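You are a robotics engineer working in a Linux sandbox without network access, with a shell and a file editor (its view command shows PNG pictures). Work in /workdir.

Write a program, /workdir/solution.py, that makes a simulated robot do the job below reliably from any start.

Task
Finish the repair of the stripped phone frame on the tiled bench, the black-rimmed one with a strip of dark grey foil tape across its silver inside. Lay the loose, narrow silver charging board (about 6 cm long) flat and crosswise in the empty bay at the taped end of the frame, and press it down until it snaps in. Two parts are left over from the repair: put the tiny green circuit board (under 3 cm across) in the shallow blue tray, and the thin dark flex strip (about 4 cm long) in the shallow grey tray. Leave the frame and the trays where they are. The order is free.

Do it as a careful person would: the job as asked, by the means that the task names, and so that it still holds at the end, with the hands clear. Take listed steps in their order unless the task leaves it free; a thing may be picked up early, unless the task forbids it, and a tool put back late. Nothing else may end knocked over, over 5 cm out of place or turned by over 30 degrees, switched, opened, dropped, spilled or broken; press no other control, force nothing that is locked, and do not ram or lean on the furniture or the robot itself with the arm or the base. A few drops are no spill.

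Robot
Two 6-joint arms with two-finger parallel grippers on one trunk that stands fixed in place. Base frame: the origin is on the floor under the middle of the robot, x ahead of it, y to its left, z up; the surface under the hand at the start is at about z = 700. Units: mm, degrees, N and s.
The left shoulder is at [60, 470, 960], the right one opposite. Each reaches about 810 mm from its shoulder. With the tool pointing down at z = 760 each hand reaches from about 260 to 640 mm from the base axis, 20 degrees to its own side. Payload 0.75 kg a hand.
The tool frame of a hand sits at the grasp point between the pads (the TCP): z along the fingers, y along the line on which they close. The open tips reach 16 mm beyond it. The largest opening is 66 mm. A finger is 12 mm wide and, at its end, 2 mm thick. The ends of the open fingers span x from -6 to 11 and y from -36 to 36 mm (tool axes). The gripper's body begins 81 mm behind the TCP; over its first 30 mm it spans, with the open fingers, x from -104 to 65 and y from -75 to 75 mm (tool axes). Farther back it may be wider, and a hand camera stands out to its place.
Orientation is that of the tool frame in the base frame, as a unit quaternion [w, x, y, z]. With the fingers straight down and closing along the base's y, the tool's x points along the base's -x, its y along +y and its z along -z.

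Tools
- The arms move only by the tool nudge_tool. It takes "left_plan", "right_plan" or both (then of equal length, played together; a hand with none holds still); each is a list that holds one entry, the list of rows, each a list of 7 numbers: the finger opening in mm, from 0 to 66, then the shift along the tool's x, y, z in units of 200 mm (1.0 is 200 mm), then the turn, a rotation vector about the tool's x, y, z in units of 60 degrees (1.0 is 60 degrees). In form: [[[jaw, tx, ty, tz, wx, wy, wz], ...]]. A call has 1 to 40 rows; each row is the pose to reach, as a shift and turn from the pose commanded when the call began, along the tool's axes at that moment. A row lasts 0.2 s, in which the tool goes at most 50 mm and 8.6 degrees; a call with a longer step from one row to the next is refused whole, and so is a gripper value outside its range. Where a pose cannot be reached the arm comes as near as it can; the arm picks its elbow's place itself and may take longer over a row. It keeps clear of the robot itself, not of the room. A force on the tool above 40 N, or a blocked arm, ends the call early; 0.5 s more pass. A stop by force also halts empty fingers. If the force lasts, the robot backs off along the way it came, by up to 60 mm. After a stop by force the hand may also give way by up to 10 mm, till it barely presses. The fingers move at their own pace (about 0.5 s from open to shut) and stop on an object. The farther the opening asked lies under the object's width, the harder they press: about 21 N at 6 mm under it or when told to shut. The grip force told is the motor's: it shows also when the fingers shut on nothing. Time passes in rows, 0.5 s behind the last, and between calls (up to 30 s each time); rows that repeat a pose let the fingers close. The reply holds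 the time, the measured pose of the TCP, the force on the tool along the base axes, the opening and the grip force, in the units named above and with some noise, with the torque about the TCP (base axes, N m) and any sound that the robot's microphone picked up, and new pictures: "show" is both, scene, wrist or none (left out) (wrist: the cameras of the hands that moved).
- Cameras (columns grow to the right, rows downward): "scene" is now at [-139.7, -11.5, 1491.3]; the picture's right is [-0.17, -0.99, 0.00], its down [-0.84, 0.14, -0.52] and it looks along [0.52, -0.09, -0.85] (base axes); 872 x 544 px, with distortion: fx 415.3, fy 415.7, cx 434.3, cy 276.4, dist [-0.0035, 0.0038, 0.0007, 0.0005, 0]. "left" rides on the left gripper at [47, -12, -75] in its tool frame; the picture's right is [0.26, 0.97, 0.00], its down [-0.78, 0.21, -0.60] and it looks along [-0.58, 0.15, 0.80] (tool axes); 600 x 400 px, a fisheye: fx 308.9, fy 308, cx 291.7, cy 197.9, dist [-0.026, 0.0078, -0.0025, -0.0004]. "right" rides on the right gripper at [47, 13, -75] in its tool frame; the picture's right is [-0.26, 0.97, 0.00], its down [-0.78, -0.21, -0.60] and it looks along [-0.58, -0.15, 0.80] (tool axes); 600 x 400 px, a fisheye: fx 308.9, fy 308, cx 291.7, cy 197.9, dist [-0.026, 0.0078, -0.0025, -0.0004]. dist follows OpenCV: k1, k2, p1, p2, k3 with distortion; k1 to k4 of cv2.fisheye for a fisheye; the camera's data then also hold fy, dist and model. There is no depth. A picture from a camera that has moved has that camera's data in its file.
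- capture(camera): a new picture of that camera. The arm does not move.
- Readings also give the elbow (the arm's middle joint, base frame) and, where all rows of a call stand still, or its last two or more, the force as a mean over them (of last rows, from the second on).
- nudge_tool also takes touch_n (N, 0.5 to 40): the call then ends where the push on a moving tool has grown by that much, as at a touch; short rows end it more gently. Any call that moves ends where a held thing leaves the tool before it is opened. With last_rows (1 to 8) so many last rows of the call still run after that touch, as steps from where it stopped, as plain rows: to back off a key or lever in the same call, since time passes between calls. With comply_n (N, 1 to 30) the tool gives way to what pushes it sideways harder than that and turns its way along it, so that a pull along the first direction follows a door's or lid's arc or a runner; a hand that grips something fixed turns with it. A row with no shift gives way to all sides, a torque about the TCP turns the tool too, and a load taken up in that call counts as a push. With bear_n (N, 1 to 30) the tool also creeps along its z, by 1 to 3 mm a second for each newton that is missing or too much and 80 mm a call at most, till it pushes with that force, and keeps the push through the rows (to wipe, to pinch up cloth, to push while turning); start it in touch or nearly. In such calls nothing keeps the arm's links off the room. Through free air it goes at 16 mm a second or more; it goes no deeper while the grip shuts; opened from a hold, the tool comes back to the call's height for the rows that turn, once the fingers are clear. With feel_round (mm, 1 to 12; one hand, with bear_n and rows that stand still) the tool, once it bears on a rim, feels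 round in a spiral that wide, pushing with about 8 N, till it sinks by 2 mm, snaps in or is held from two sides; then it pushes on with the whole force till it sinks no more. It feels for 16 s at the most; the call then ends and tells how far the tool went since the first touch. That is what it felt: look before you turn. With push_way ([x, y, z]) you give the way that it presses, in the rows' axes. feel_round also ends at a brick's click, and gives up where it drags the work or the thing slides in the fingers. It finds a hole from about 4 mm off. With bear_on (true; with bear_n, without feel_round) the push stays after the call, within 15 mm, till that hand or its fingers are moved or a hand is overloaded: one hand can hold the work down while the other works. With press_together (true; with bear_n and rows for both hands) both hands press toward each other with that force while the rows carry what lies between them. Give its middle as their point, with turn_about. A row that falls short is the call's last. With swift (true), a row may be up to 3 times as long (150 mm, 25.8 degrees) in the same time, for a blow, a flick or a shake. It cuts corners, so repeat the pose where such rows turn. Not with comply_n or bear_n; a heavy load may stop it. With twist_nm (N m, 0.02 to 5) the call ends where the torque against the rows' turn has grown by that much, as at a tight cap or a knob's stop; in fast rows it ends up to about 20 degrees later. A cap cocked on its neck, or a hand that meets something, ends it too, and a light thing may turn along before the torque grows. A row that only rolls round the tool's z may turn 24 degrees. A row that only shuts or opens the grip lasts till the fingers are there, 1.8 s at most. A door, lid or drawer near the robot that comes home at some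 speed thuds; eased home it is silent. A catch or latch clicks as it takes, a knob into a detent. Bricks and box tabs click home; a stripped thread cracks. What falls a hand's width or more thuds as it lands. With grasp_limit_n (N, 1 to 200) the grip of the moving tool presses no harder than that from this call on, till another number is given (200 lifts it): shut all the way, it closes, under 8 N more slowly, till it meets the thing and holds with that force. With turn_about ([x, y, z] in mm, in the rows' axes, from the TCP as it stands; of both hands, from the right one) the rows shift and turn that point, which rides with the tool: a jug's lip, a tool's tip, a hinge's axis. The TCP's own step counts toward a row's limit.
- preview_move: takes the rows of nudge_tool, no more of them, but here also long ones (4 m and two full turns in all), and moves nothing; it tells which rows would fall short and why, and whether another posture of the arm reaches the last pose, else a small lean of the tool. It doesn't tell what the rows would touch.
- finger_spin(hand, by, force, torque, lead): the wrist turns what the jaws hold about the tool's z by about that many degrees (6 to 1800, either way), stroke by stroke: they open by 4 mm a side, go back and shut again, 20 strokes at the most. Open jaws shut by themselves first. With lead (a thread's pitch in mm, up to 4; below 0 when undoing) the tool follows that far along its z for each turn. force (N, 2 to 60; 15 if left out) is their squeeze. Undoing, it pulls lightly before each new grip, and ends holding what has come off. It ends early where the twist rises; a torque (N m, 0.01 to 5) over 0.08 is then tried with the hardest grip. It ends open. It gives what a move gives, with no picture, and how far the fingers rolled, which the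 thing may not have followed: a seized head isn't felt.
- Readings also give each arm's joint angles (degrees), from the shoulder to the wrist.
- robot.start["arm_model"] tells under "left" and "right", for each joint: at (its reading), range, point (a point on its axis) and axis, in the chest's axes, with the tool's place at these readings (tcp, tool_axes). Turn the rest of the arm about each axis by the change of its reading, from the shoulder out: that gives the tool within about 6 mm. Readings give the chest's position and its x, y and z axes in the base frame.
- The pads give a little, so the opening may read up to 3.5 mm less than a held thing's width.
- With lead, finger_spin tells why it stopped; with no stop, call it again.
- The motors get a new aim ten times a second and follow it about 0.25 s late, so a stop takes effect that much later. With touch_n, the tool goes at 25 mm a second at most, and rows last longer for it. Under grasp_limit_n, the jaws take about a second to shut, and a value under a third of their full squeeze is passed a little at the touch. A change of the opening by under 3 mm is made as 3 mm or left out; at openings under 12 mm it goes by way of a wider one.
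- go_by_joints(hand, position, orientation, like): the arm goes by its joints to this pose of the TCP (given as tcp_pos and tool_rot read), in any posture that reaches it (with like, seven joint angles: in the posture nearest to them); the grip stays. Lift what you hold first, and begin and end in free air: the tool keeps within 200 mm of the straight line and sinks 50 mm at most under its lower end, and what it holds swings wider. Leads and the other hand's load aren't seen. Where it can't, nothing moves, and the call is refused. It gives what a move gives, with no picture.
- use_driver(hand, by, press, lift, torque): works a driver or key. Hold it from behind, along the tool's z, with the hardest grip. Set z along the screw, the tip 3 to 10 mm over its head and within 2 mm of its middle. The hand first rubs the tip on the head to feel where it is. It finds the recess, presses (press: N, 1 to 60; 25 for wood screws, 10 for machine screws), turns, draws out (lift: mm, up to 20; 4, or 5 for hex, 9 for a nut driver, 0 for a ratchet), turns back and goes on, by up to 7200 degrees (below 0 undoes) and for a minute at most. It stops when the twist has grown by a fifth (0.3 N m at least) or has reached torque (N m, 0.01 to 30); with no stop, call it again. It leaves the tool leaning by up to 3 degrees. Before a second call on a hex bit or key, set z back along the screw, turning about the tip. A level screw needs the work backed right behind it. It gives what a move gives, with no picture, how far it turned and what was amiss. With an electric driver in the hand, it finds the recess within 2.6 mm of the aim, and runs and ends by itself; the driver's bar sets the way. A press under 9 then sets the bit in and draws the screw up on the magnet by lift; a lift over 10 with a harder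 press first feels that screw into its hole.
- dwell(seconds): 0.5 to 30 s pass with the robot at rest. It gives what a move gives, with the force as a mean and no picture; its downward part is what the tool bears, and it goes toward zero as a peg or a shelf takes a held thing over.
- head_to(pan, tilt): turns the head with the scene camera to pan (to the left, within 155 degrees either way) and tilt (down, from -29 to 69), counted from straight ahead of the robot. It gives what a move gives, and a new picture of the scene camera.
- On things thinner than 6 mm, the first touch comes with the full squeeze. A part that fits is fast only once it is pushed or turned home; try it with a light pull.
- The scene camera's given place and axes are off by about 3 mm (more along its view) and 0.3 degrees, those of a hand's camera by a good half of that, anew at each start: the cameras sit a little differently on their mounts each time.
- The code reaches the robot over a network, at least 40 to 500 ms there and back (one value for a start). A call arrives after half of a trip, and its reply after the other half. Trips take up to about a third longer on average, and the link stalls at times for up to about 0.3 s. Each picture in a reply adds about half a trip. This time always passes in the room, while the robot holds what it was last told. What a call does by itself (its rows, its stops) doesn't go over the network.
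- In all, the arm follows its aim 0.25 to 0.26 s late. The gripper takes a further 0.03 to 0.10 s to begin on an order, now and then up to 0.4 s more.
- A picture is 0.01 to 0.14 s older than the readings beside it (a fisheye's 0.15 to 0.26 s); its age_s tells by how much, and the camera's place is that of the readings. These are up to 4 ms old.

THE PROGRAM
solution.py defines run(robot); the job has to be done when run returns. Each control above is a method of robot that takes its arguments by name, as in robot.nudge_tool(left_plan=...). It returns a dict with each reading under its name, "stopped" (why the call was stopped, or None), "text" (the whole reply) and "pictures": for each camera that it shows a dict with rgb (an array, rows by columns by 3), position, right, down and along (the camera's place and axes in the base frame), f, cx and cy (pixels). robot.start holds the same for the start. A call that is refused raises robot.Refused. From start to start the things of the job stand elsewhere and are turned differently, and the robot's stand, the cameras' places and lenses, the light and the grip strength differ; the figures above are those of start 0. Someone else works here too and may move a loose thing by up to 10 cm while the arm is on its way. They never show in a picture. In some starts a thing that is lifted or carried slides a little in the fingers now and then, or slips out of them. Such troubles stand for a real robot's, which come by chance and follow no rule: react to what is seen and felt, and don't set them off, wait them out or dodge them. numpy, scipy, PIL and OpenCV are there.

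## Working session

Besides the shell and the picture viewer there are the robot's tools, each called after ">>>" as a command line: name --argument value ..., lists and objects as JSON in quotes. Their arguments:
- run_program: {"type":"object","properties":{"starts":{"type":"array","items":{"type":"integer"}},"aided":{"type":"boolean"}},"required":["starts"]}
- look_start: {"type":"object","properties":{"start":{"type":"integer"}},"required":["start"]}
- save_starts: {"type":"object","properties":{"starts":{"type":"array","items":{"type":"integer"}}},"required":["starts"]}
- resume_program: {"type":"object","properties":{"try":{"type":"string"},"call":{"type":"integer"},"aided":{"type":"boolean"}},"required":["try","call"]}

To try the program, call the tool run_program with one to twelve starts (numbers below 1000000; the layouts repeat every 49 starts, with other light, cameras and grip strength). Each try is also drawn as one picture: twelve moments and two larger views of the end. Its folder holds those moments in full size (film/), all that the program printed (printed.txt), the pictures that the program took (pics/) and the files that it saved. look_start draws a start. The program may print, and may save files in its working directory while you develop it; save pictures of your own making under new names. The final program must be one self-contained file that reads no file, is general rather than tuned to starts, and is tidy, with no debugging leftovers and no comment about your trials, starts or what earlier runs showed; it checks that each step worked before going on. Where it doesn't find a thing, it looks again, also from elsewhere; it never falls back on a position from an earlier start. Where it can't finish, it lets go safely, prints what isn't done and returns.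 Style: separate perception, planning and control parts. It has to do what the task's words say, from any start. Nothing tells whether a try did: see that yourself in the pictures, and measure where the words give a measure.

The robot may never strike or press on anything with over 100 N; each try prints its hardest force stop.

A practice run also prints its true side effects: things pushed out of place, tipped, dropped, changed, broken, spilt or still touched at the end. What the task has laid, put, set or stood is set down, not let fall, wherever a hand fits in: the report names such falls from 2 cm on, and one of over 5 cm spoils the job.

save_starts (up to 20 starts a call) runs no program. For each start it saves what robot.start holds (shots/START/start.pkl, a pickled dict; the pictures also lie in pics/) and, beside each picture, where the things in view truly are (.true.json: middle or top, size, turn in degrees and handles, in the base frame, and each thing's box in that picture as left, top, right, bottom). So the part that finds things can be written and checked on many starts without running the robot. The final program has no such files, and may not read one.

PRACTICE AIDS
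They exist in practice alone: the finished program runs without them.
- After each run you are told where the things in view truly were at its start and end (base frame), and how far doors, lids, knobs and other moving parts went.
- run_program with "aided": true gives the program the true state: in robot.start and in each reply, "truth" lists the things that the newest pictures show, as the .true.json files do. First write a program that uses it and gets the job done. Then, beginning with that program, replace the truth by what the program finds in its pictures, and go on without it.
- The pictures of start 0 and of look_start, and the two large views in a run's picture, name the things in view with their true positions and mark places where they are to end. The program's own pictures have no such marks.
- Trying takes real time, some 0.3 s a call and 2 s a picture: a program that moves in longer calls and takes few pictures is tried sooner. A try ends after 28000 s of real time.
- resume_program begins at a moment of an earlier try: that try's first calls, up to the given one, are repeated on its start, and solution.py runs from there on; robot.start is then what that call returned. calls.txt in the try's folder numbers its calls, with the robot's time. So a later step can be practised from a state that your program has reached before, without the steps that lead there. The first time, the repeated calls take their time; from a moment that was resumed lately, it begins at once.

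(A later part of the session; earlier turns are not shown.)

View /workdir/pics/a.png

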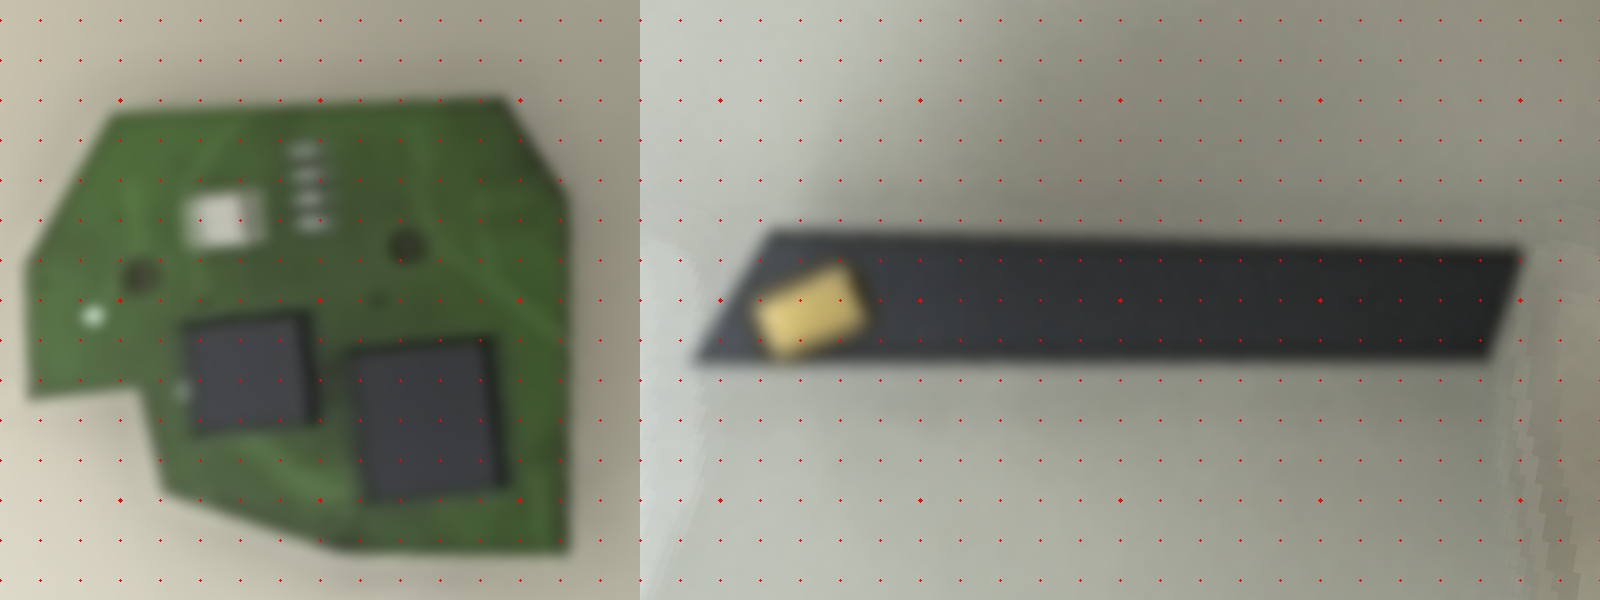

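```bash
cd /workdir; ls; ls src dev; wc -l src/*.py; cat build.sh; cat src/a_head.py src/b_shapes.py
```

```text
__pycache__
build.sh
dev
pics
runs
shots
solution.py
src
start0
tab.py
dev:
S.py
_all.py
ba.py
base.py
cam.py
course.py
dbg.py
e1.py
e10.py
e11.py
e12.py
e13.py
e14.py
e15.py
e2.py
e3.py
e4.py
e5.py
e6.py
e7.py
e8.py
e9.py
ed.py
ed2.py
edge.py
fit.py
h.py
jm.py
kin.py
lg.py
main.py
mont.py
rect.py
say.sh
t.py
t2.py
t3.py
t4.py
tmp.pkl
trials.py
views.py

src:
a_head.py
b_shapes.py
c_percept.py
d_kin.py
e_plan.py
f_control.py
g_job.py
   52 src/a_head.py
  170 src/b_shapes.py
  336 src/c_percept.py
  110 src/d_kin.py
  181 src/e_plan.py
  140 src/f_control.py
  323 src/g_job.py
 1312 total
#!/bin/sh
cd /workdir; cat src/[a-g]_*.py dev/dbg.py $1 > solution.py; python3 -m py_compile solution.py
"""Finish the phone repair: snap the charging board into the frame and sort the two left-over parts.

Units are mm, degrees and N. Places are in the base frame, with the bench as a level plane.
The file has five parts: geometry, shapes, perception, planning and control; the job comes last.
"""
from dataclasses import dataclass, replace
from itertools import product

import cv2
import numpy as np
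from scipy.ndimage import map_coordinates
from scipy.spatial.transform import Rotation

BENCH_Z = 700.0
TIP = np.array([3.8, 0.0, 16.0])   # middle between the fingers' ends, in the tool frame
TIP_HALF = 4.9                     # half the length of a finger's end along the tool's x
UP = np.array([0.0, 0.0, 1.0])


# ------------------------------------------------------------------ geometry

def turn(vector):
    """Rotation matrix of a rotation vector in degrees."""
    return cv2.Rodrigues(np.radians(np.asarray(vector, float)))[0]


def turn_vector(rot):
    return Rotation.from_matrix(rot).as_rotvec(degrees=True)


def yawed(angle):
    return turn([0.0, 0.0, angle])


def heading(angle):
    return yawed(angle)[:, 0]


def wrap(angle, period=360.0):
    return (angle + period / 2) % period - period / 2


def hand_rotation(yaw, lean=0.0):
    """Fingers down, closing across the heading yaw; lean tips them forward along that heading."""
    return yawed(yaw) @ turn([0.0, -lean, 0.0]) @ np.diag([-1.0, 1.0, -1.0])


def tip_drop(lean):
    """How far the lowest corner of a leaning finger lies under the middle of its end."""
    return TIP_HALF * abs(np.sin(np.radians(lean)))


# ------------------------------------------------------------------ shapes

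class Shape:
    """What a thing looks like from above, in its own frame.

    paint lists polygons with their colours as shares of the bench's colour, the outline first.
    edges lists straight edges as (start, end, foot, top), each with the darker side on its left:
    an upright wall that shows its foot to a camera on its bright side and its top to any other.
    """

    def __init__(self, name, height, paint, edges=(), spacing=1.0, period=360.0, thing=None):
        self.name, self.height, self.paint, self.period = name, height, paint, period
        self.thing = thing or self   # the thing the right way up, if this is another side of it
        self.outline = np.array(paint[0][0], float)
        self.radius = np.linalg.norm(self.outline, axis=1).max()
        rows = []
        for start, end, foot, top in edges:
            start, end = np.array(start, float), np.array(end, float)
            length = np.linalg.norm(end - start)
            count = max(1, round(length / spacing))
            for part in (np.arange(count) + 0.8) / (count + 0.6):
                rows.append([*(start + part * (end - start)), *((end - start) / length), foot, top])
        rows = np.array(rows).reshape(-1, 6)
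        self.spots, self.ways, self.foot, self.top = rows[:, :2], rows[:, 2:4], rows[:, 4], rows[:, 5]

    def corners(self):
        return np.array([(x, y, z) for x, y in self.outline for z in (0.0, self.height)])

    def drawing(self, yaw, step, half, ground):
        """The thing turned by yaw on a plain ground, and the cells that it covers."""
        size = 2 * half + 1
        colours, cover = np.full((4 * size, 4 * size, 3), ground, np.float32), np.zeros((4 * size, 4 * size), np.float32)
        for corners, colour in self.paint:
            cells = 4 * (np.array(corners) @ yawed(yaw)[:2, :2].T / step + half) + 1.5
            cv2.fillPoly(colours, [np.round(16 * cells).astype(np.int32)], colour, shift=4)
            cv2.fillPoly(cover, [np.round(16 * cells).astype(np.int32)], 1.0, shift=4)
        return [cv2.resize(image, (size, size), interpolation=cv2.INTER_AREA) for image in (colours, cover)]

    def edges(self, eye):
        """Points on the edges as an eye in the thing's frame sees them, and their directions."""
        to_eye = eye[:2] - self.spots
        outside = to_eye[:, 0] * self.ways[:, 1] - to_eye[:, 1] * self.ways[:, 0] > 0
        points = np.column_stack([self.spots, np.where(outside, self.foot, self.top)])
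        return points, np.column_stack([self.ways, np.zeros(len(points))])


def ring(corners, foot, top):
    """The edges of a dark polygon whose corners run anticlockwise."""
    return [(a, b, foot, top) for a, b in zip(corners, corners[1:] + corners[:1])]


def box(x0, x1, y0, y1):
    return [(x0, y0), (x1, y0), (x1, y1), (x0, y1)]


def disc(x, y, radius):
    return [(x + radius * np.cos(angle), y + radius * np.sin(angle)) for angle in np.arange(6) * np.pi / 3]


def rounded(half_x, half_y, cut):
    x, y = half_x - cut, half_y - cut
    return [(-x, -half_y), (x, -half_y), (half_x, -y), (half_x, y), (x, half_y), (-x, half_y), (-half_x, y), (-half_x, -y)]


def mirrored(corners):
    return [(x, -y) for x, y in corners[::-1]]


def notched(inset):
    """The charging board's outline, drawn so far inside its edge."""
    corners = rounded(31.1 - inset, 8.05 - inset, 1.8)
    notch = [(11.5 - inset, inset - 8.05), (11.5 - inset, inset - 2.6), (20 + inset, inset - 2.6), (20 + inset, inset - 8.05)]
    return corners[:1] + notch + corners[1:]


BENCH, DARK = (1.0, 1.0, 1.0), (0.33, 0.34, 0.38)
STRIP_OUTLINE = [(-21.56, -3.16), (18.26, -3.0), (20.15, 2.36), (-17.64, 3.2)]
GREEN_OUTLINE = [(-14.61, 1.89), (-14.42, -4.93), (-8.87, -4.36), (-7.63, -9.61), (1.27, -12.67),
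                 (12.34, -12.76), (12.34, 4.94), (8.93, 10.2), (-10.28, 9.47)]
BOARD_HOLES = [disc(-25.0, 3.0, 1.1), disc(24.9, 3.05, 1.1), disc(25.8, -3.4, 1.1)]
BOARD_EDGES = [((-28, -8.1), (11.6, -8.1)), ((11.6, -8.1), (11.6, -2.8)), ((11.6, -2.8), (20.2, -2.8)),
               ((20.2, -2.8), (20.2, -8.1)), ((20.2, -8.1), (28, -8.1)), ((31.05, -5.5), (31.05, 5.5)),
               ((28, 8.1), (6, 8.1)), ((-6, 8.1), (-28, 8.1)), ((-31.05, 5.5), (-31.05, -5.5))]
PLATE_EDGES = [((10.3, -7.3), (-27, -7.3)), ((10.7, -2.5), (10.7, -6.5)), ((20.2, -2), (11.6, -2)), ((27.5, -7.25), (22, -7.25)),
               ((30, 4.5), (30, -4.5)), ((14, 7.2), (27.5, 7.2)), ((-27, 7.2), (-6, 7.2)), ((-30.2, -4.5), (-30.2, 4.5))]
HOLE_EDGES = [edge for hole in BOARD_HOLES for edge in ring(hole, 2.5, 2.5)]
TAPE = box(-47.0, -29.0, -28.0, 28.0)
RIM_EDGES = [((-68, -36.2), (68, -36.2)), ((75.2, -28), (75.2, 28)), ((68, 36.2), (-52, 36.2)), ((-75.2, -5), (-75.2, -28))]

STRIP = Shape("flex strip", 1.3, [(STRIP_OUTLINE, DARK), (box(-17.5, -13, -1.7, 1.3), (1.0, 0.85, 0.5))],
              ring(STRIP_OUTLINE, 0.0, 1.3))
STRIP_BACK = Shape(STRIP.name, 1.3, [(mirrored(STRIP_OUTLINE), DARK)], ring(mirrored(STRIP_OUTLINE), 0.0, 1.3), thing=STRIP)
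STRIP_ON_EDGE = Shape(STRIP.name, 5.8, [(box(-20, 20, -1.5, 1.5), DARK)], ring(box(-19.3, 19.3, -0.5, 0.5), 0.0, 5.8),
                      period=180.0, thing=STRIP)
GREEN = Shape("green board", 1.2,
              [(GREEN_OUTLINE, (0.4, 0.55, 0.35)), (box(-6.5, 0, -6.5, -1), DARK), (box(2, 9.5, -10, -2), DARK),
               (box(-6.3, -3, 2.5, 5.3), (1.0, 1.0, 1.0))], ring(GREEN_OUTLINE, 0.0, 1.2))
GREEN_BACK = Shape(GREEN.name, 1.2, [(mirrored(GREEN_OUTLINE), (0.4, 0.55, 0.35))], ring(mirrored(GREEN_OUTLINE), 0.0, 1.2), thing=GREEN)
BOARD = Shape("charging board", 4.0,
              [(notched(0), (0.42, 0.45, 0.48)), (notched(0.9), (0.78, 0.83, 0.92)),
               (box(-22.5, -10, -3.7, 6.5), (1.0, 1.05, 1.15)), (box(-4.3, 4, 0.7, 7.7), (1.0, 1.05, 1.15)),
               (box(6, 12.7, 5, 8), DARK)] + [(hole, DARK) for hole in BOARD_HOLES],
              [(a, b, 0.0, 1.25) for a, b in BOARD_EDGES] + HOLE_EDGES, 1.2)
BOARD_FACE = Shape("charging board's face", 4.0, BOARD.paint, [(a, b, 1.1, 1.1) for a, b in PLATE_EDGES] + 2 * HOLE_EDGES, 1.2)
FRAME = Shape("phone frame", 4.6,
              [(rounded(75.2, 36.2, 4), DARK), (rounded(72.5, 33.5, 3), (0.95, 1.05, 1.1)),
               (box(-75.2, -52, -2, 36.2), (1.0, 1.05, 1.1)), (TAPE, DARK), (box(28, 72, -33, 33), (0.7, 0.77, 0.8))],
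              ring(TAPE, 1.45, 1.45) * 2 + [(a, b, 0.0, 4.6) for a, b in RIM_EDGES], 4.0)
BLUE_TRAY = Shape("blue tray", 24.0, [(rounded(97, 67, 6), (0.15, 0.35, 0.65)), (rounded(86, 56, 4), (0.3, 0.65, 1.25))],
                  period=180.0)
GREY_TRAY = Shape("grey tray", 24.0, [(rounded(97, 67, 6), (0.5, 0.55, 0.62)), (rounded(86, 56, 4), (0.95, 1.05, 1.3))],
                  period=180.0)
CAN = Shape("can", 136.0, [(rounded(27, 27, 12), (0.8, 0.2, 0.2))])
LOOKS = {STRIP: (STRIP, STRIP_BACK, STRIP_ON_EDGE), GREEN: (GREEN, GREEN_BACK)}


class Fingers:
    """The outline of both fingertips at one opening, in the tool frame."""

    def __init__(self, gap):
        self.gap = gap

    def edges(self, eye):
        points, ways = [], []
        for side in (1, -1):
            y = self.gap / 2
            lines = [((8.7, y, 16), (-1.1, y, 16)), ((11.7, y + 8.4, 1), (8.7, y + 2.1, 16))]
            if abs(side * y - eye[1]) > 8:
                lines.append(((-1.1, y, 16), (-6.3, y + 1.4, 1)))
            for start, end in np.array(lines) * [1, side, 1]:
                points.append(start + np.linspace(0.12, 0.88, 10)[:, None] * (end - start))
                ways.append(np.tile(side * (end - start) / np.linalg.norm(end - start), (10, 1)))
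        return np.vstack(points), np.vstack(ways)

    def solids(self):
        """Corners of convex bodies that cover the fingers."""
        y = self.gap / 2
        blade = [(8.7, y, 16), (-1.1, y, 16), (8.7, y + 2.1, 16), (-1.1, y + 2.1, 16),
                 (19, y + 23, -34), (19, y + 2, -34), (-18.5, y + 4, -34), (-18.5, y + 23, -34)]
        root = [(x, y + out, z) for x in (-30, 21) for out in (2, 33) for z in (-36, -70)]
        return [np.array(body, float) * [1, side, 1] for body in (blade, root) for side in (1, -1)]


@dataclass
class Place:
    """Where a thing lies: its origin, its heading and the height of its underside."""
    shape: Shape
    x: float
    y: float
    yaw: float
    z: float = BENCH_Z

    @property
    def origin(self):
        return np.array([self.x, self.y, self.z])

    def point(self, x=0.0, y=0.0, z=0.0):
        return self.origin + yawed(self.yaw) @ [x, y, z]

    def local(self, points):
        return (np.asarray(points, float) - self.origin) @ yawed(self.yaw)

    def clearance(self, points):
        """Level distance from points to the thing's bounding box; negative inside it."""
        low, high = self.shape.outline.min(0), self.shape.outline.max(0)
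        local = self.local(points)[..., :2]
        over = np.maximum(low - local, local - high)
        return np.linalg.norm(np.maximum(over, 0), axis=-1) + np.minimum(over.max(-1), 0)
```

```bash
cd /workdir; cat src/c_percept.py
```

```text
# ------------------------------------------------------------------ perception

NOISE = 0.03   # contrast that the bare bench shows
WORK_MIDDLE, WORK_RADIUS, WORK_X = np.array([420.0, 0.0]), 460.0, (190.0, 680.0)


@dataclass(frozen=True)
class Sign:
    """How a thing is told: the grid step and least likeness for a hand camera and for the head camera,
    and the least share of its edges that must match."""
    step: float
    likeness: float
    far_step: float
    far_likeness: float
    matched: float = 0.0


SIGNS = {STRIP: Sign(1.0, 0.5, 2.0, 0.55, 0.65), GREEN: Sign(1.0, 0.5, 2.0, 0.5, 0.65), BOARD: Sign(1.0, 0.35, 2.0, 0.3, 0.68),
         FRAME: Sign(2.0, 0.35, 3.0, 0.5, 0.55), BLUE_TRAY: Sign(4.0, 0.35, 5.0, 0.45), GREY_TRAY: Sign(4.0, 0.35, 5.0, 0.4)}
TRAYS = (BLUE_TRAY, GREY_TRAY)
LARGE = (*TRAYS, FRAME)


class Picture:
    """One camera picture with its lens model and the camera's pose as the robot tells it."""

    def __init__(self, data):
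        self.rgb = np.asarray(data["rgb"])
        self.grey = cv2.GaussianBlur(self.rgb.astype(np.float32).mean(2), (0, 0), 0.7)
        self.eye = np.array(data["position"], float)
        axes = np.array([data["right"], data["down"], data["along"]], float).T
        self.axes = Rotation.from_matrix(axes).as_matrix()
        self.focal = np.array([data["f"], data.get("fy", data["f"])])
        self.centre = np.array([data["cx"], data["cy"]])
        self.dist = np.array(data["dist"], float)
        self.fisheye = data["model"] == "fisheye"
        self.hidden = np.zeros(self.grey.shape, np.uint8)
        if self.fisheye:
            rows, cols = np.indices(self.grey.shape)
            self.hidden[np.hypot(cols - self.centre[0], rows - self.centre[1]) > 0.985 * self.focal[0]] = 1

    def lens(self, points):
        """Pixels of points given in the camera's own frame."""
        x, y, z, k = points[..., 0], points[..., 1], points[..., 2], self.dist
        if self.fisheye:
            radius = np.maximum(np.hypot(x, y), 1e-9)
            angle = np.arctan2(radius, z)
            gain = angle * np.polyval([*k[3::-1], 1.0], angle ** 2) / radius
            u, v = x * gain, y * gain
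        else:
            x, y = x / np.maximum(z, 1.0), y / np.maximum(z, 1.0)
            square = x * x + y * y
            gain = np.polyval([k[4], k[1], k[0], 1.0], square)
            u = x * gain + 2 * k[2] * x * y + k[3] * (square + 2 * x * x)
            v = y * gain + 2 * k[3] * x * y + k[2] * (square + 2 * y * y)
        return np.stack([u, v], -1) * self.focal + self.centre

    def pixels(self, points):
        return self.lens((np.asarray(points, float) - self.eye) @ self.axes)

    def shows(self, pixels):
        return map_coordinates(self.hidden, pixels.T[::-1], order=0, cval=1) == 0

    def hide(self, corners):
        """Mask a convex body whose corners are given in the camera's own frame."""
        parts = np.linspace(0, 1, 8)[:, None, None, None]
        wires = (corners[:, None] * parts + corners[None] * (1 - parts)).reshape(-1, 3)
        hull = cv2.convexHull(np.clip(self.lens(wires), -3000, 3000).round().astype(np.int32))
        cv2.fillConvexPoly(self.hidden, hull, 1)
        cv2.polylines(self.hidden, [hull], True, 1, 5)

    def top_view(self, middle, half, step, z):
        """The level plane at height z seen from above: colours, what is visible, and the grid's offsets."""
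        offsets = np.arange(-int(half / step), int(half / step) + 1) * step
        xs, ys = np.meshgrid(middle[0] + offsets, middle[1] + offsets)
        at = self.pixels(np.dstack([xs, ys, np.full_like(xs, z)])).astype(np.float32)
        spread = np.linalg.norm(at[len(at) // 2, len(at) // 2] - at[len(at) // 2, len(at) // 2 + 1])
        colours = cv2.remap(cv2.GaussianBlur(self.rgb, (0, 0), 0.35 * spread), at, None, cv2.INTER_LINEAR)
        hidden = cv2.remap(self.hidden, at, None, cv2.INTER_NEAREST, borderValue=1)
        return colours, cv2.dilate(hidden, np.ones((3, 3), np.uint8)) == 0, offsets

    def colours(self, points):
        """Colours at those of the points that are visible."""
        at = self.pixels(points)
        at = at[self.shows(at)].round().astype(int)
        return self.rgb[at[:, 1], at[:, 0]].astype(float)


def find_steps(picture, pixels, normals, reach):
    """Along each normal, the offset and the height of the strongest step from dark to bright."""
    offsets = np.arange(-reach - 1, reach + 1.01, 0.5)
    at = pixels[:, None] + offsets[None, :, None] * normals[:, None]
    profile = map_coordinates(picture.grey, [at[..., 1], at[..., 0]], order=1, mode="nearest")
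    slope, offsets = profile[:, 2:] - profile[:, :-2], offsets[1:-1]
    best = np.argmax((slope * np.exp(-0.35 * (offsets / reach) ** 2))[:, 1:-1], 1) + 1
    before, peak, after = (slope[np.arange(len(best)), best + k] for k in (-1, 0, 1))
    shift = 0.5 * (before - after) / np.minimum(before - 2 * peak + after, -1e-6)
    return offsets[best] + 0.5 * np.clip(shift, -1, 1), np.where((peak >= before) & (peak >= after), peak, 0.0)


@dataclass
class Fit:
    values: np.ndarray
    covariance: np.ndarray
    seen: float      # share of the shape's edge points that the picture shows
    matched: float   # share of those that lie on an edge of the picture


def fit_edges(picture, shape, pose, values, covariance, reaches):
    """Adjust values, with a Gaussian prior, until the shape's edges lie on those of the picture.

    pose(values) gives the shape's rotation and origin in the camera's frame.
    """
    prior, values, stiffness = values.copy(), values.copy(), np.linalg.inv(covariance)

    def project(trial, points):
        rot, origin = pose(trial)
        return picture.lens(points @ rot.T + origin)

    for reach in reaches:
        rot, origin = pose(values)
        points, ways = shape.edges(-rot.T @ origin)
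        pixels = project(values, points)
        along = project(values, points + 0.1 * ways) - pixels
        normals = along[:, ::-1] * [-1, 1] / np.linalg.norm(along, axis=1, keepdims=True)
        offsets, heights = find_steps(picture, pixels, normals, reach)
        seen = picture.shows(pixels)
        used = seen & (heights > 2.5)
        found = pixels + offsets[:, None] * normals
        slopes = np.array([((project(values + 1e-3 * unit, points) - pixels) * normals).sum(1) / 1e-3
                           for unit in np.eye(len(values))]).T
        scale = max(0.35, reach / 4)
        for _ in range(5):
            misses = ((project(values, points) - found) * normals).sum(1)
            weights = used / (1 + (misses / scale) ** 2) / (1.4 * scale) ** 2
            information = slopes.T @ (slopes * weights[:, None]) + stiffness
            values -= np.linalg.solve(information, slopes.T @ (weights * misses) + stiffness @ (values - prior))
    matched = (used & (np.abs(misses) < 0.7)).sum() / max(seen.sum(), 1)
    return Fit(values, np.linalg.inv(information), seen.mean(), matched)


def contrasts(colours, visible, reach):
    """Brightness and two hues of each cell against its surroundings, which takes out shade and glare."""
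    mix = np.array([[1 / 3, 1 / 3, 1 / 3], [1.2, 0.0, -1.2], [-1.0, 2.0, -1.0]], np.float32)
    weight = visible.astype(np.float32)[..., None]
    values = cv2.GaussianBlur(np.log(colours + 0.08) @ mix.T, (0, 0), 0.6) * weight
    around = cv2.GaussianBlur(values, (0, 0), reach) / (cv2.GaussianBlur(weight, (0, 0), reach)[..., None] + 1e-3)
    return (values - around) * weight


def candidates(picture, shape, middle, radius, step, count, z=BENCH_Z, ground=BENCH):
    """The places within radius of middle that look most like the shape, as (likeness, place), best first."""
    reach = max(0.12 * shape.radius / step, 2.0)
    half = int(shape.radius / step + 1.5 * reach) + 1
    yaws = np.linspace(0, shape.period, int(np.radians(shape.period) * shape.radius / (2 * step)) + 6, endpoint=False)
    colours, visible, offsets = picture.top_view(middle, radius + (half + 1) * step, step, z + 0.4 * shape.height)
    field = contrasts(colours.astype(np.float32) / 130, visible, reach)
    energy, scores = (field ** 2).sum(2) + NOISE ** 2, []
    for yaw in yaws:
        drawing, cover = shape.drawing(yaw, step, half, ground)
        zone = (cv2.GaussianBlur(cover, (0, 0), reach) > 0.06).astype(np.float32)
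        pattern = contrasts(drawing, np.ones(cover.shape, bool), reach) * zone[..., None]
        scores.append(cv2.matchTemplate(field, pattern / np.linalg.norm(pattern), cv2.TM_CCORR)
                      / np.sqrt(cv2.matchTemplate(energy, zone, cv2.TM_CCORR)))
    scores, found = np.array(scores), []
    near = max(2, int(0.4 * shape.radius / step))
    for _ in range(count):
        k, row, col = np.unravel_index(scores.argmax(), scores.shape)
        place = Place(shape, middle[0] + offsets[col + half], middle[1] + offsets[row + half], yaws[k], z)
        found.append((float(scores[k, row, col]), place))
        alike = np.abs(wrap(yaws - yaws[k], shape.period)) < 100
        scores[alike, max(0, row - near):row + near + 1, max(0, col - near):col + near + 1] = 0
    return found


class HandEye:
    """A hand camera, and the running estimate of how far the hand truly lies from its readings.

    The error is a shift of the fingertips and a turn about them. Every thing that is seen lying
    on the level bench tells the tilt and the height of the hand, and so improves it.
    """

    def __init__(self, side, start):
        picture = Picture(start["pictures"][side])
        tcp, rot = tool_reading(start, side)
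        self.side = side
        self.given_eye, self.mount_axes = rot.T @ (picture.eye - tcp), rot.T @ picture.axes
        self.mount_eye, self.calibration = self.given_eye, 0.5
        self.calibrate(picture, start[side + "_finger_gap"])
        self.error = np.zeros(6)
        self.covariance = np.diag(np.square([1.0, 1.0, 5.0, 3.0, 3.0, 3.0]))
        self.last_tip = tcp

    def calibrate(self, picture, gap):
        """Find the camera's true place on the hand from the wide open fingertips; the best picture counts."""
        fit = fit_edges(picture, Fingers(gap), lambda values: (self.mount_axes.T, -self.mount_axes.T @ values),
                        self.given_eye, np.eye(3) * 16.0, (14, 9, 5, 3, 2, 2))
        if fit.matched > self.calibration:
            self.mount_eye, self.calibration = fit.values, fit.matched

    def true_pose(self, tip, rot, error=None):
        error = self.error if error is None else error
        return tip + error[:3], turn(error[3:]) @ rot

    def read_pose(self, tip, rot):
        return tip - self.error[:3], turn(self.error[3:]).T @ rot

    def picture(self, reply):
        """The hand's picture in a reply, with the fingers masked."""
        picture, gap = Picture(reply["pictures"][self.side]), reply[self.side + "_finger_gap"]
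        if gap > 60 and self.calibration < 0.8:
            self.calibrate(picture, gap)
        picture.read_rot = picture.axes @ self.mount_axes.T
        picture.read_tip = np.array(reply[self.side + "_tcp_pos"]) + picture.read_rot @ TIP
        for body in Fingers(gap).solids():
            picture.hide((body - self.mount_eye) @ self.mount_axes)
        way = np.linalg.norm(picture.read_tip - self.last_tip) / 100
        self.last_tip = picture.read_tip
        self.covariance = self.covariance + np.diag(
            np.square([0.05, 0.05, 0.5, 0.08, 0.08, 0.1]) + way * np.square([0.1, 0.1, 1.5, 0.6, 0.6, 0.3]))
        self.aim(picture)
        return picture

    def camera_pose(self, picture, error):
        tip, rot = self.true_pose(picture.read_tip, picture.read_rot, error)
        return tip + rot @ (self.mount_eye - TIP), rot @ self.mount_axes

    def aim(self, picture):
        picture.eye, picture.axes = self.camera_pose(picture, self.error)

    def fit(self, picture, guess, reaches, slack=(8.0, 8.0, 6.0)):
        """Fit the hand's error and the place of a level thing together; nothing is kept yet."""
        def pose(values):
            eye, axes = self.camera_pose(picture, values[:6])
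            return axes.T @ yawed(values[8]), axes.T @ ([values[6], values[7], guess.z] - eye)

        covariance = np.diag(np.square([0.0] * 6 + list(slack)))
        covariance[:6, :6] = self.covariance
        fit = fit_edges(picture, guess.shape, pose, np.r_[self.error, guess.x, guess.y, guess.yaw], covariance, reaches)
        return Place(guess.shape, *fit.values[6:], guess.z), fit

    def keep(self, picture, fit):
        self.error, self.covariance = fit.values[:6], fit.covariance[:6, :6]
        self.aim(picture)

    def locate(self, picture, known, radius, free, ground=BENCH):
        """Where a thing lies now, given where it was last seen; None if the picture does not show it.

        free(place) tells whether it can lie there. It may have fallen on another side.
        """
        thing, fits = known.shape.thing, []
        sign = SIGNS[thing]
        for shape in sorted(LOOKS.get(thing, [thing]), key=lambda look: look is not known.shape):
            found = candidates(picture, shape, known.origin, radius, sign.step, 4, known.z, ground)
            trace('likeness', shape.name, [(round(a, 2), round(p.x), round(p.y), round(p.yaw)) for a, p in found])
            found = [place for likeness, place in found if likeness > sign.likeness and free(place)]
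            if not len(shape.spots):
                return found[0] if found else None
            fits += [self.fit(picture, guess, (6, 4, 3, 2, 1.5, 1.5)) for guess in found + [replace(known, shape=shape)]]
            place, fit = max(fits, key=lambda pair: pair[1].matched * min(pair[1].seen, 0.7))
            trace("locate", LOOKS.get(thing, [thing]).index(place.shape), place, "seen", fit.seen, "matched", fit.matched, fit.values[2:5], np.sqrt(np.diag(fit.covariance))[2:5])
            if fit.matched > sign.matched + 0.12:
                break
        if fit.matched < sign.matched or fit.seen < 0.4:
            return None
        self.keep(picture, fit)
        return place

    def track_board(self, picture, rot, origin, slack):
        """Fit the charging board's pose near a given one, with slack in mm along and across it, and mask it.

        Gives its rotation and origin, or None. Only its bright face is used, which shows on any ground.
        """
        def pose(values):
            return rot @ turn(values[3:]), origin + rot @ values[:3]

        def in_camera(values):
            facing, at = pose(values)
            return picture.axes.T @ facing, picture.axes.T @ (at - picture.eye)

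        spread = np.diag(np.square([2.0, 2.0, 0.7, 2.0, 2.0, 3.0]))
        starts = sorted(product(*(np.arange(-(far // 2), far // 2 + 1) * 2.0 for far in slack)), key=np.linalg.norm)
        best = None
        for start in starts:
            fit = fit_edges(picture, BOARD_FACE, in_camera, np.r_[start, np.zeros(4)], spread, (4, 3, 2, 1.5, 1.5))
            best = fit if best is None or fit.matched > best.matched + 0.05 else best
            if best.matched > 0.75:
                break
        trace("track", best.values, np.sqrt(np.diag(best.covariance)), "seen", best.seen, "matched", best.matched)
        facing, at = in_camera(best.values)
        picture.hide(BOARD.corners() @ facing.T + at)
        return pose(best.values) if best.matched > 0.5 else None


def survey(picture):
    """The likely places of each thing in a picture of the head camera, best first."""
    likely = {}
    for shape in (*LARGE, GREEN, STRIP, BOARD):
        sign = SIGNS[shape]
        found = candidates(picture, shape, WORK_MIDDLE, WORK_RADIUS, sign.far_step, 3 if shape in LARGE else 12)
        taken = [places[0] for other, places in likely.items() if places and other in LARGE]
        trace("survey", [(round(a, 2), round(p.x), round(p.y)) for a, p in found[:5]])
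        likely[shape] = [place for likeness, place in found
                         if likeness > sign.far_likeness and WORK_X[0] < place.x < WORK_X[1]
                         and all(other.clearance(place.origin) > 0 for other in taken)
                         and (shape in LARGE or lies_free(picture, place))][:3]
    return likely


def lies_free(picture, place):
    """Whether the bright bench shows on most sides of a place."""
    around = np.array([place.origin + (place.shape.radius + 6) * heading(angle) for angle in range(0, 360, 15)])
    colours, _, _ = picture.top_view(WORK_MIDDLE, 200, 10.0, BENCH_Z)
    brightness = picture.colours(around).mean(1)
    return (brightness > 0.5 * np.percentile(colours.mean(2), 70)).sum() > 0.7 * len(around)


def find_cans(picture):
    """The places of upright red cans in a picture of the head camera."""
    votes = []
    for height in np.linspace(-10, CAN.height - 26, 8):
        colours, visible, offsets = picture.top_view(WORK_MIDDLE, 620, 6.0, BENCH_Z + height)
        votes.append(visible & (colours[..., 0] > 1.8 * colours[..., 1:].max(2) + 5))
    score, cans = cv2.blur(np.mean(votes, 0), (7, 7)), []
    while score.max() > 0.35 and len(cans) < 3:
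        row, col = np.unravel_index(score.argmax(), score.shape)
        cans.append(Place(CAN, WORK_MIDDLE[0] + offsets[col], WORK_MIDDLE[1] + offsets[row], 0.0))
        cv2.circle(score, (int(col), int(row)), 25, 0.0, -1)
    return cans


def tool_reading(reply, side):
    w, x, y, z = reply[side + "_tool_rot"]
    return np.array(reply[side + "_tcp_pos"], float), Rotation.from_quat([x, y, z, w]).as_matrix()
```

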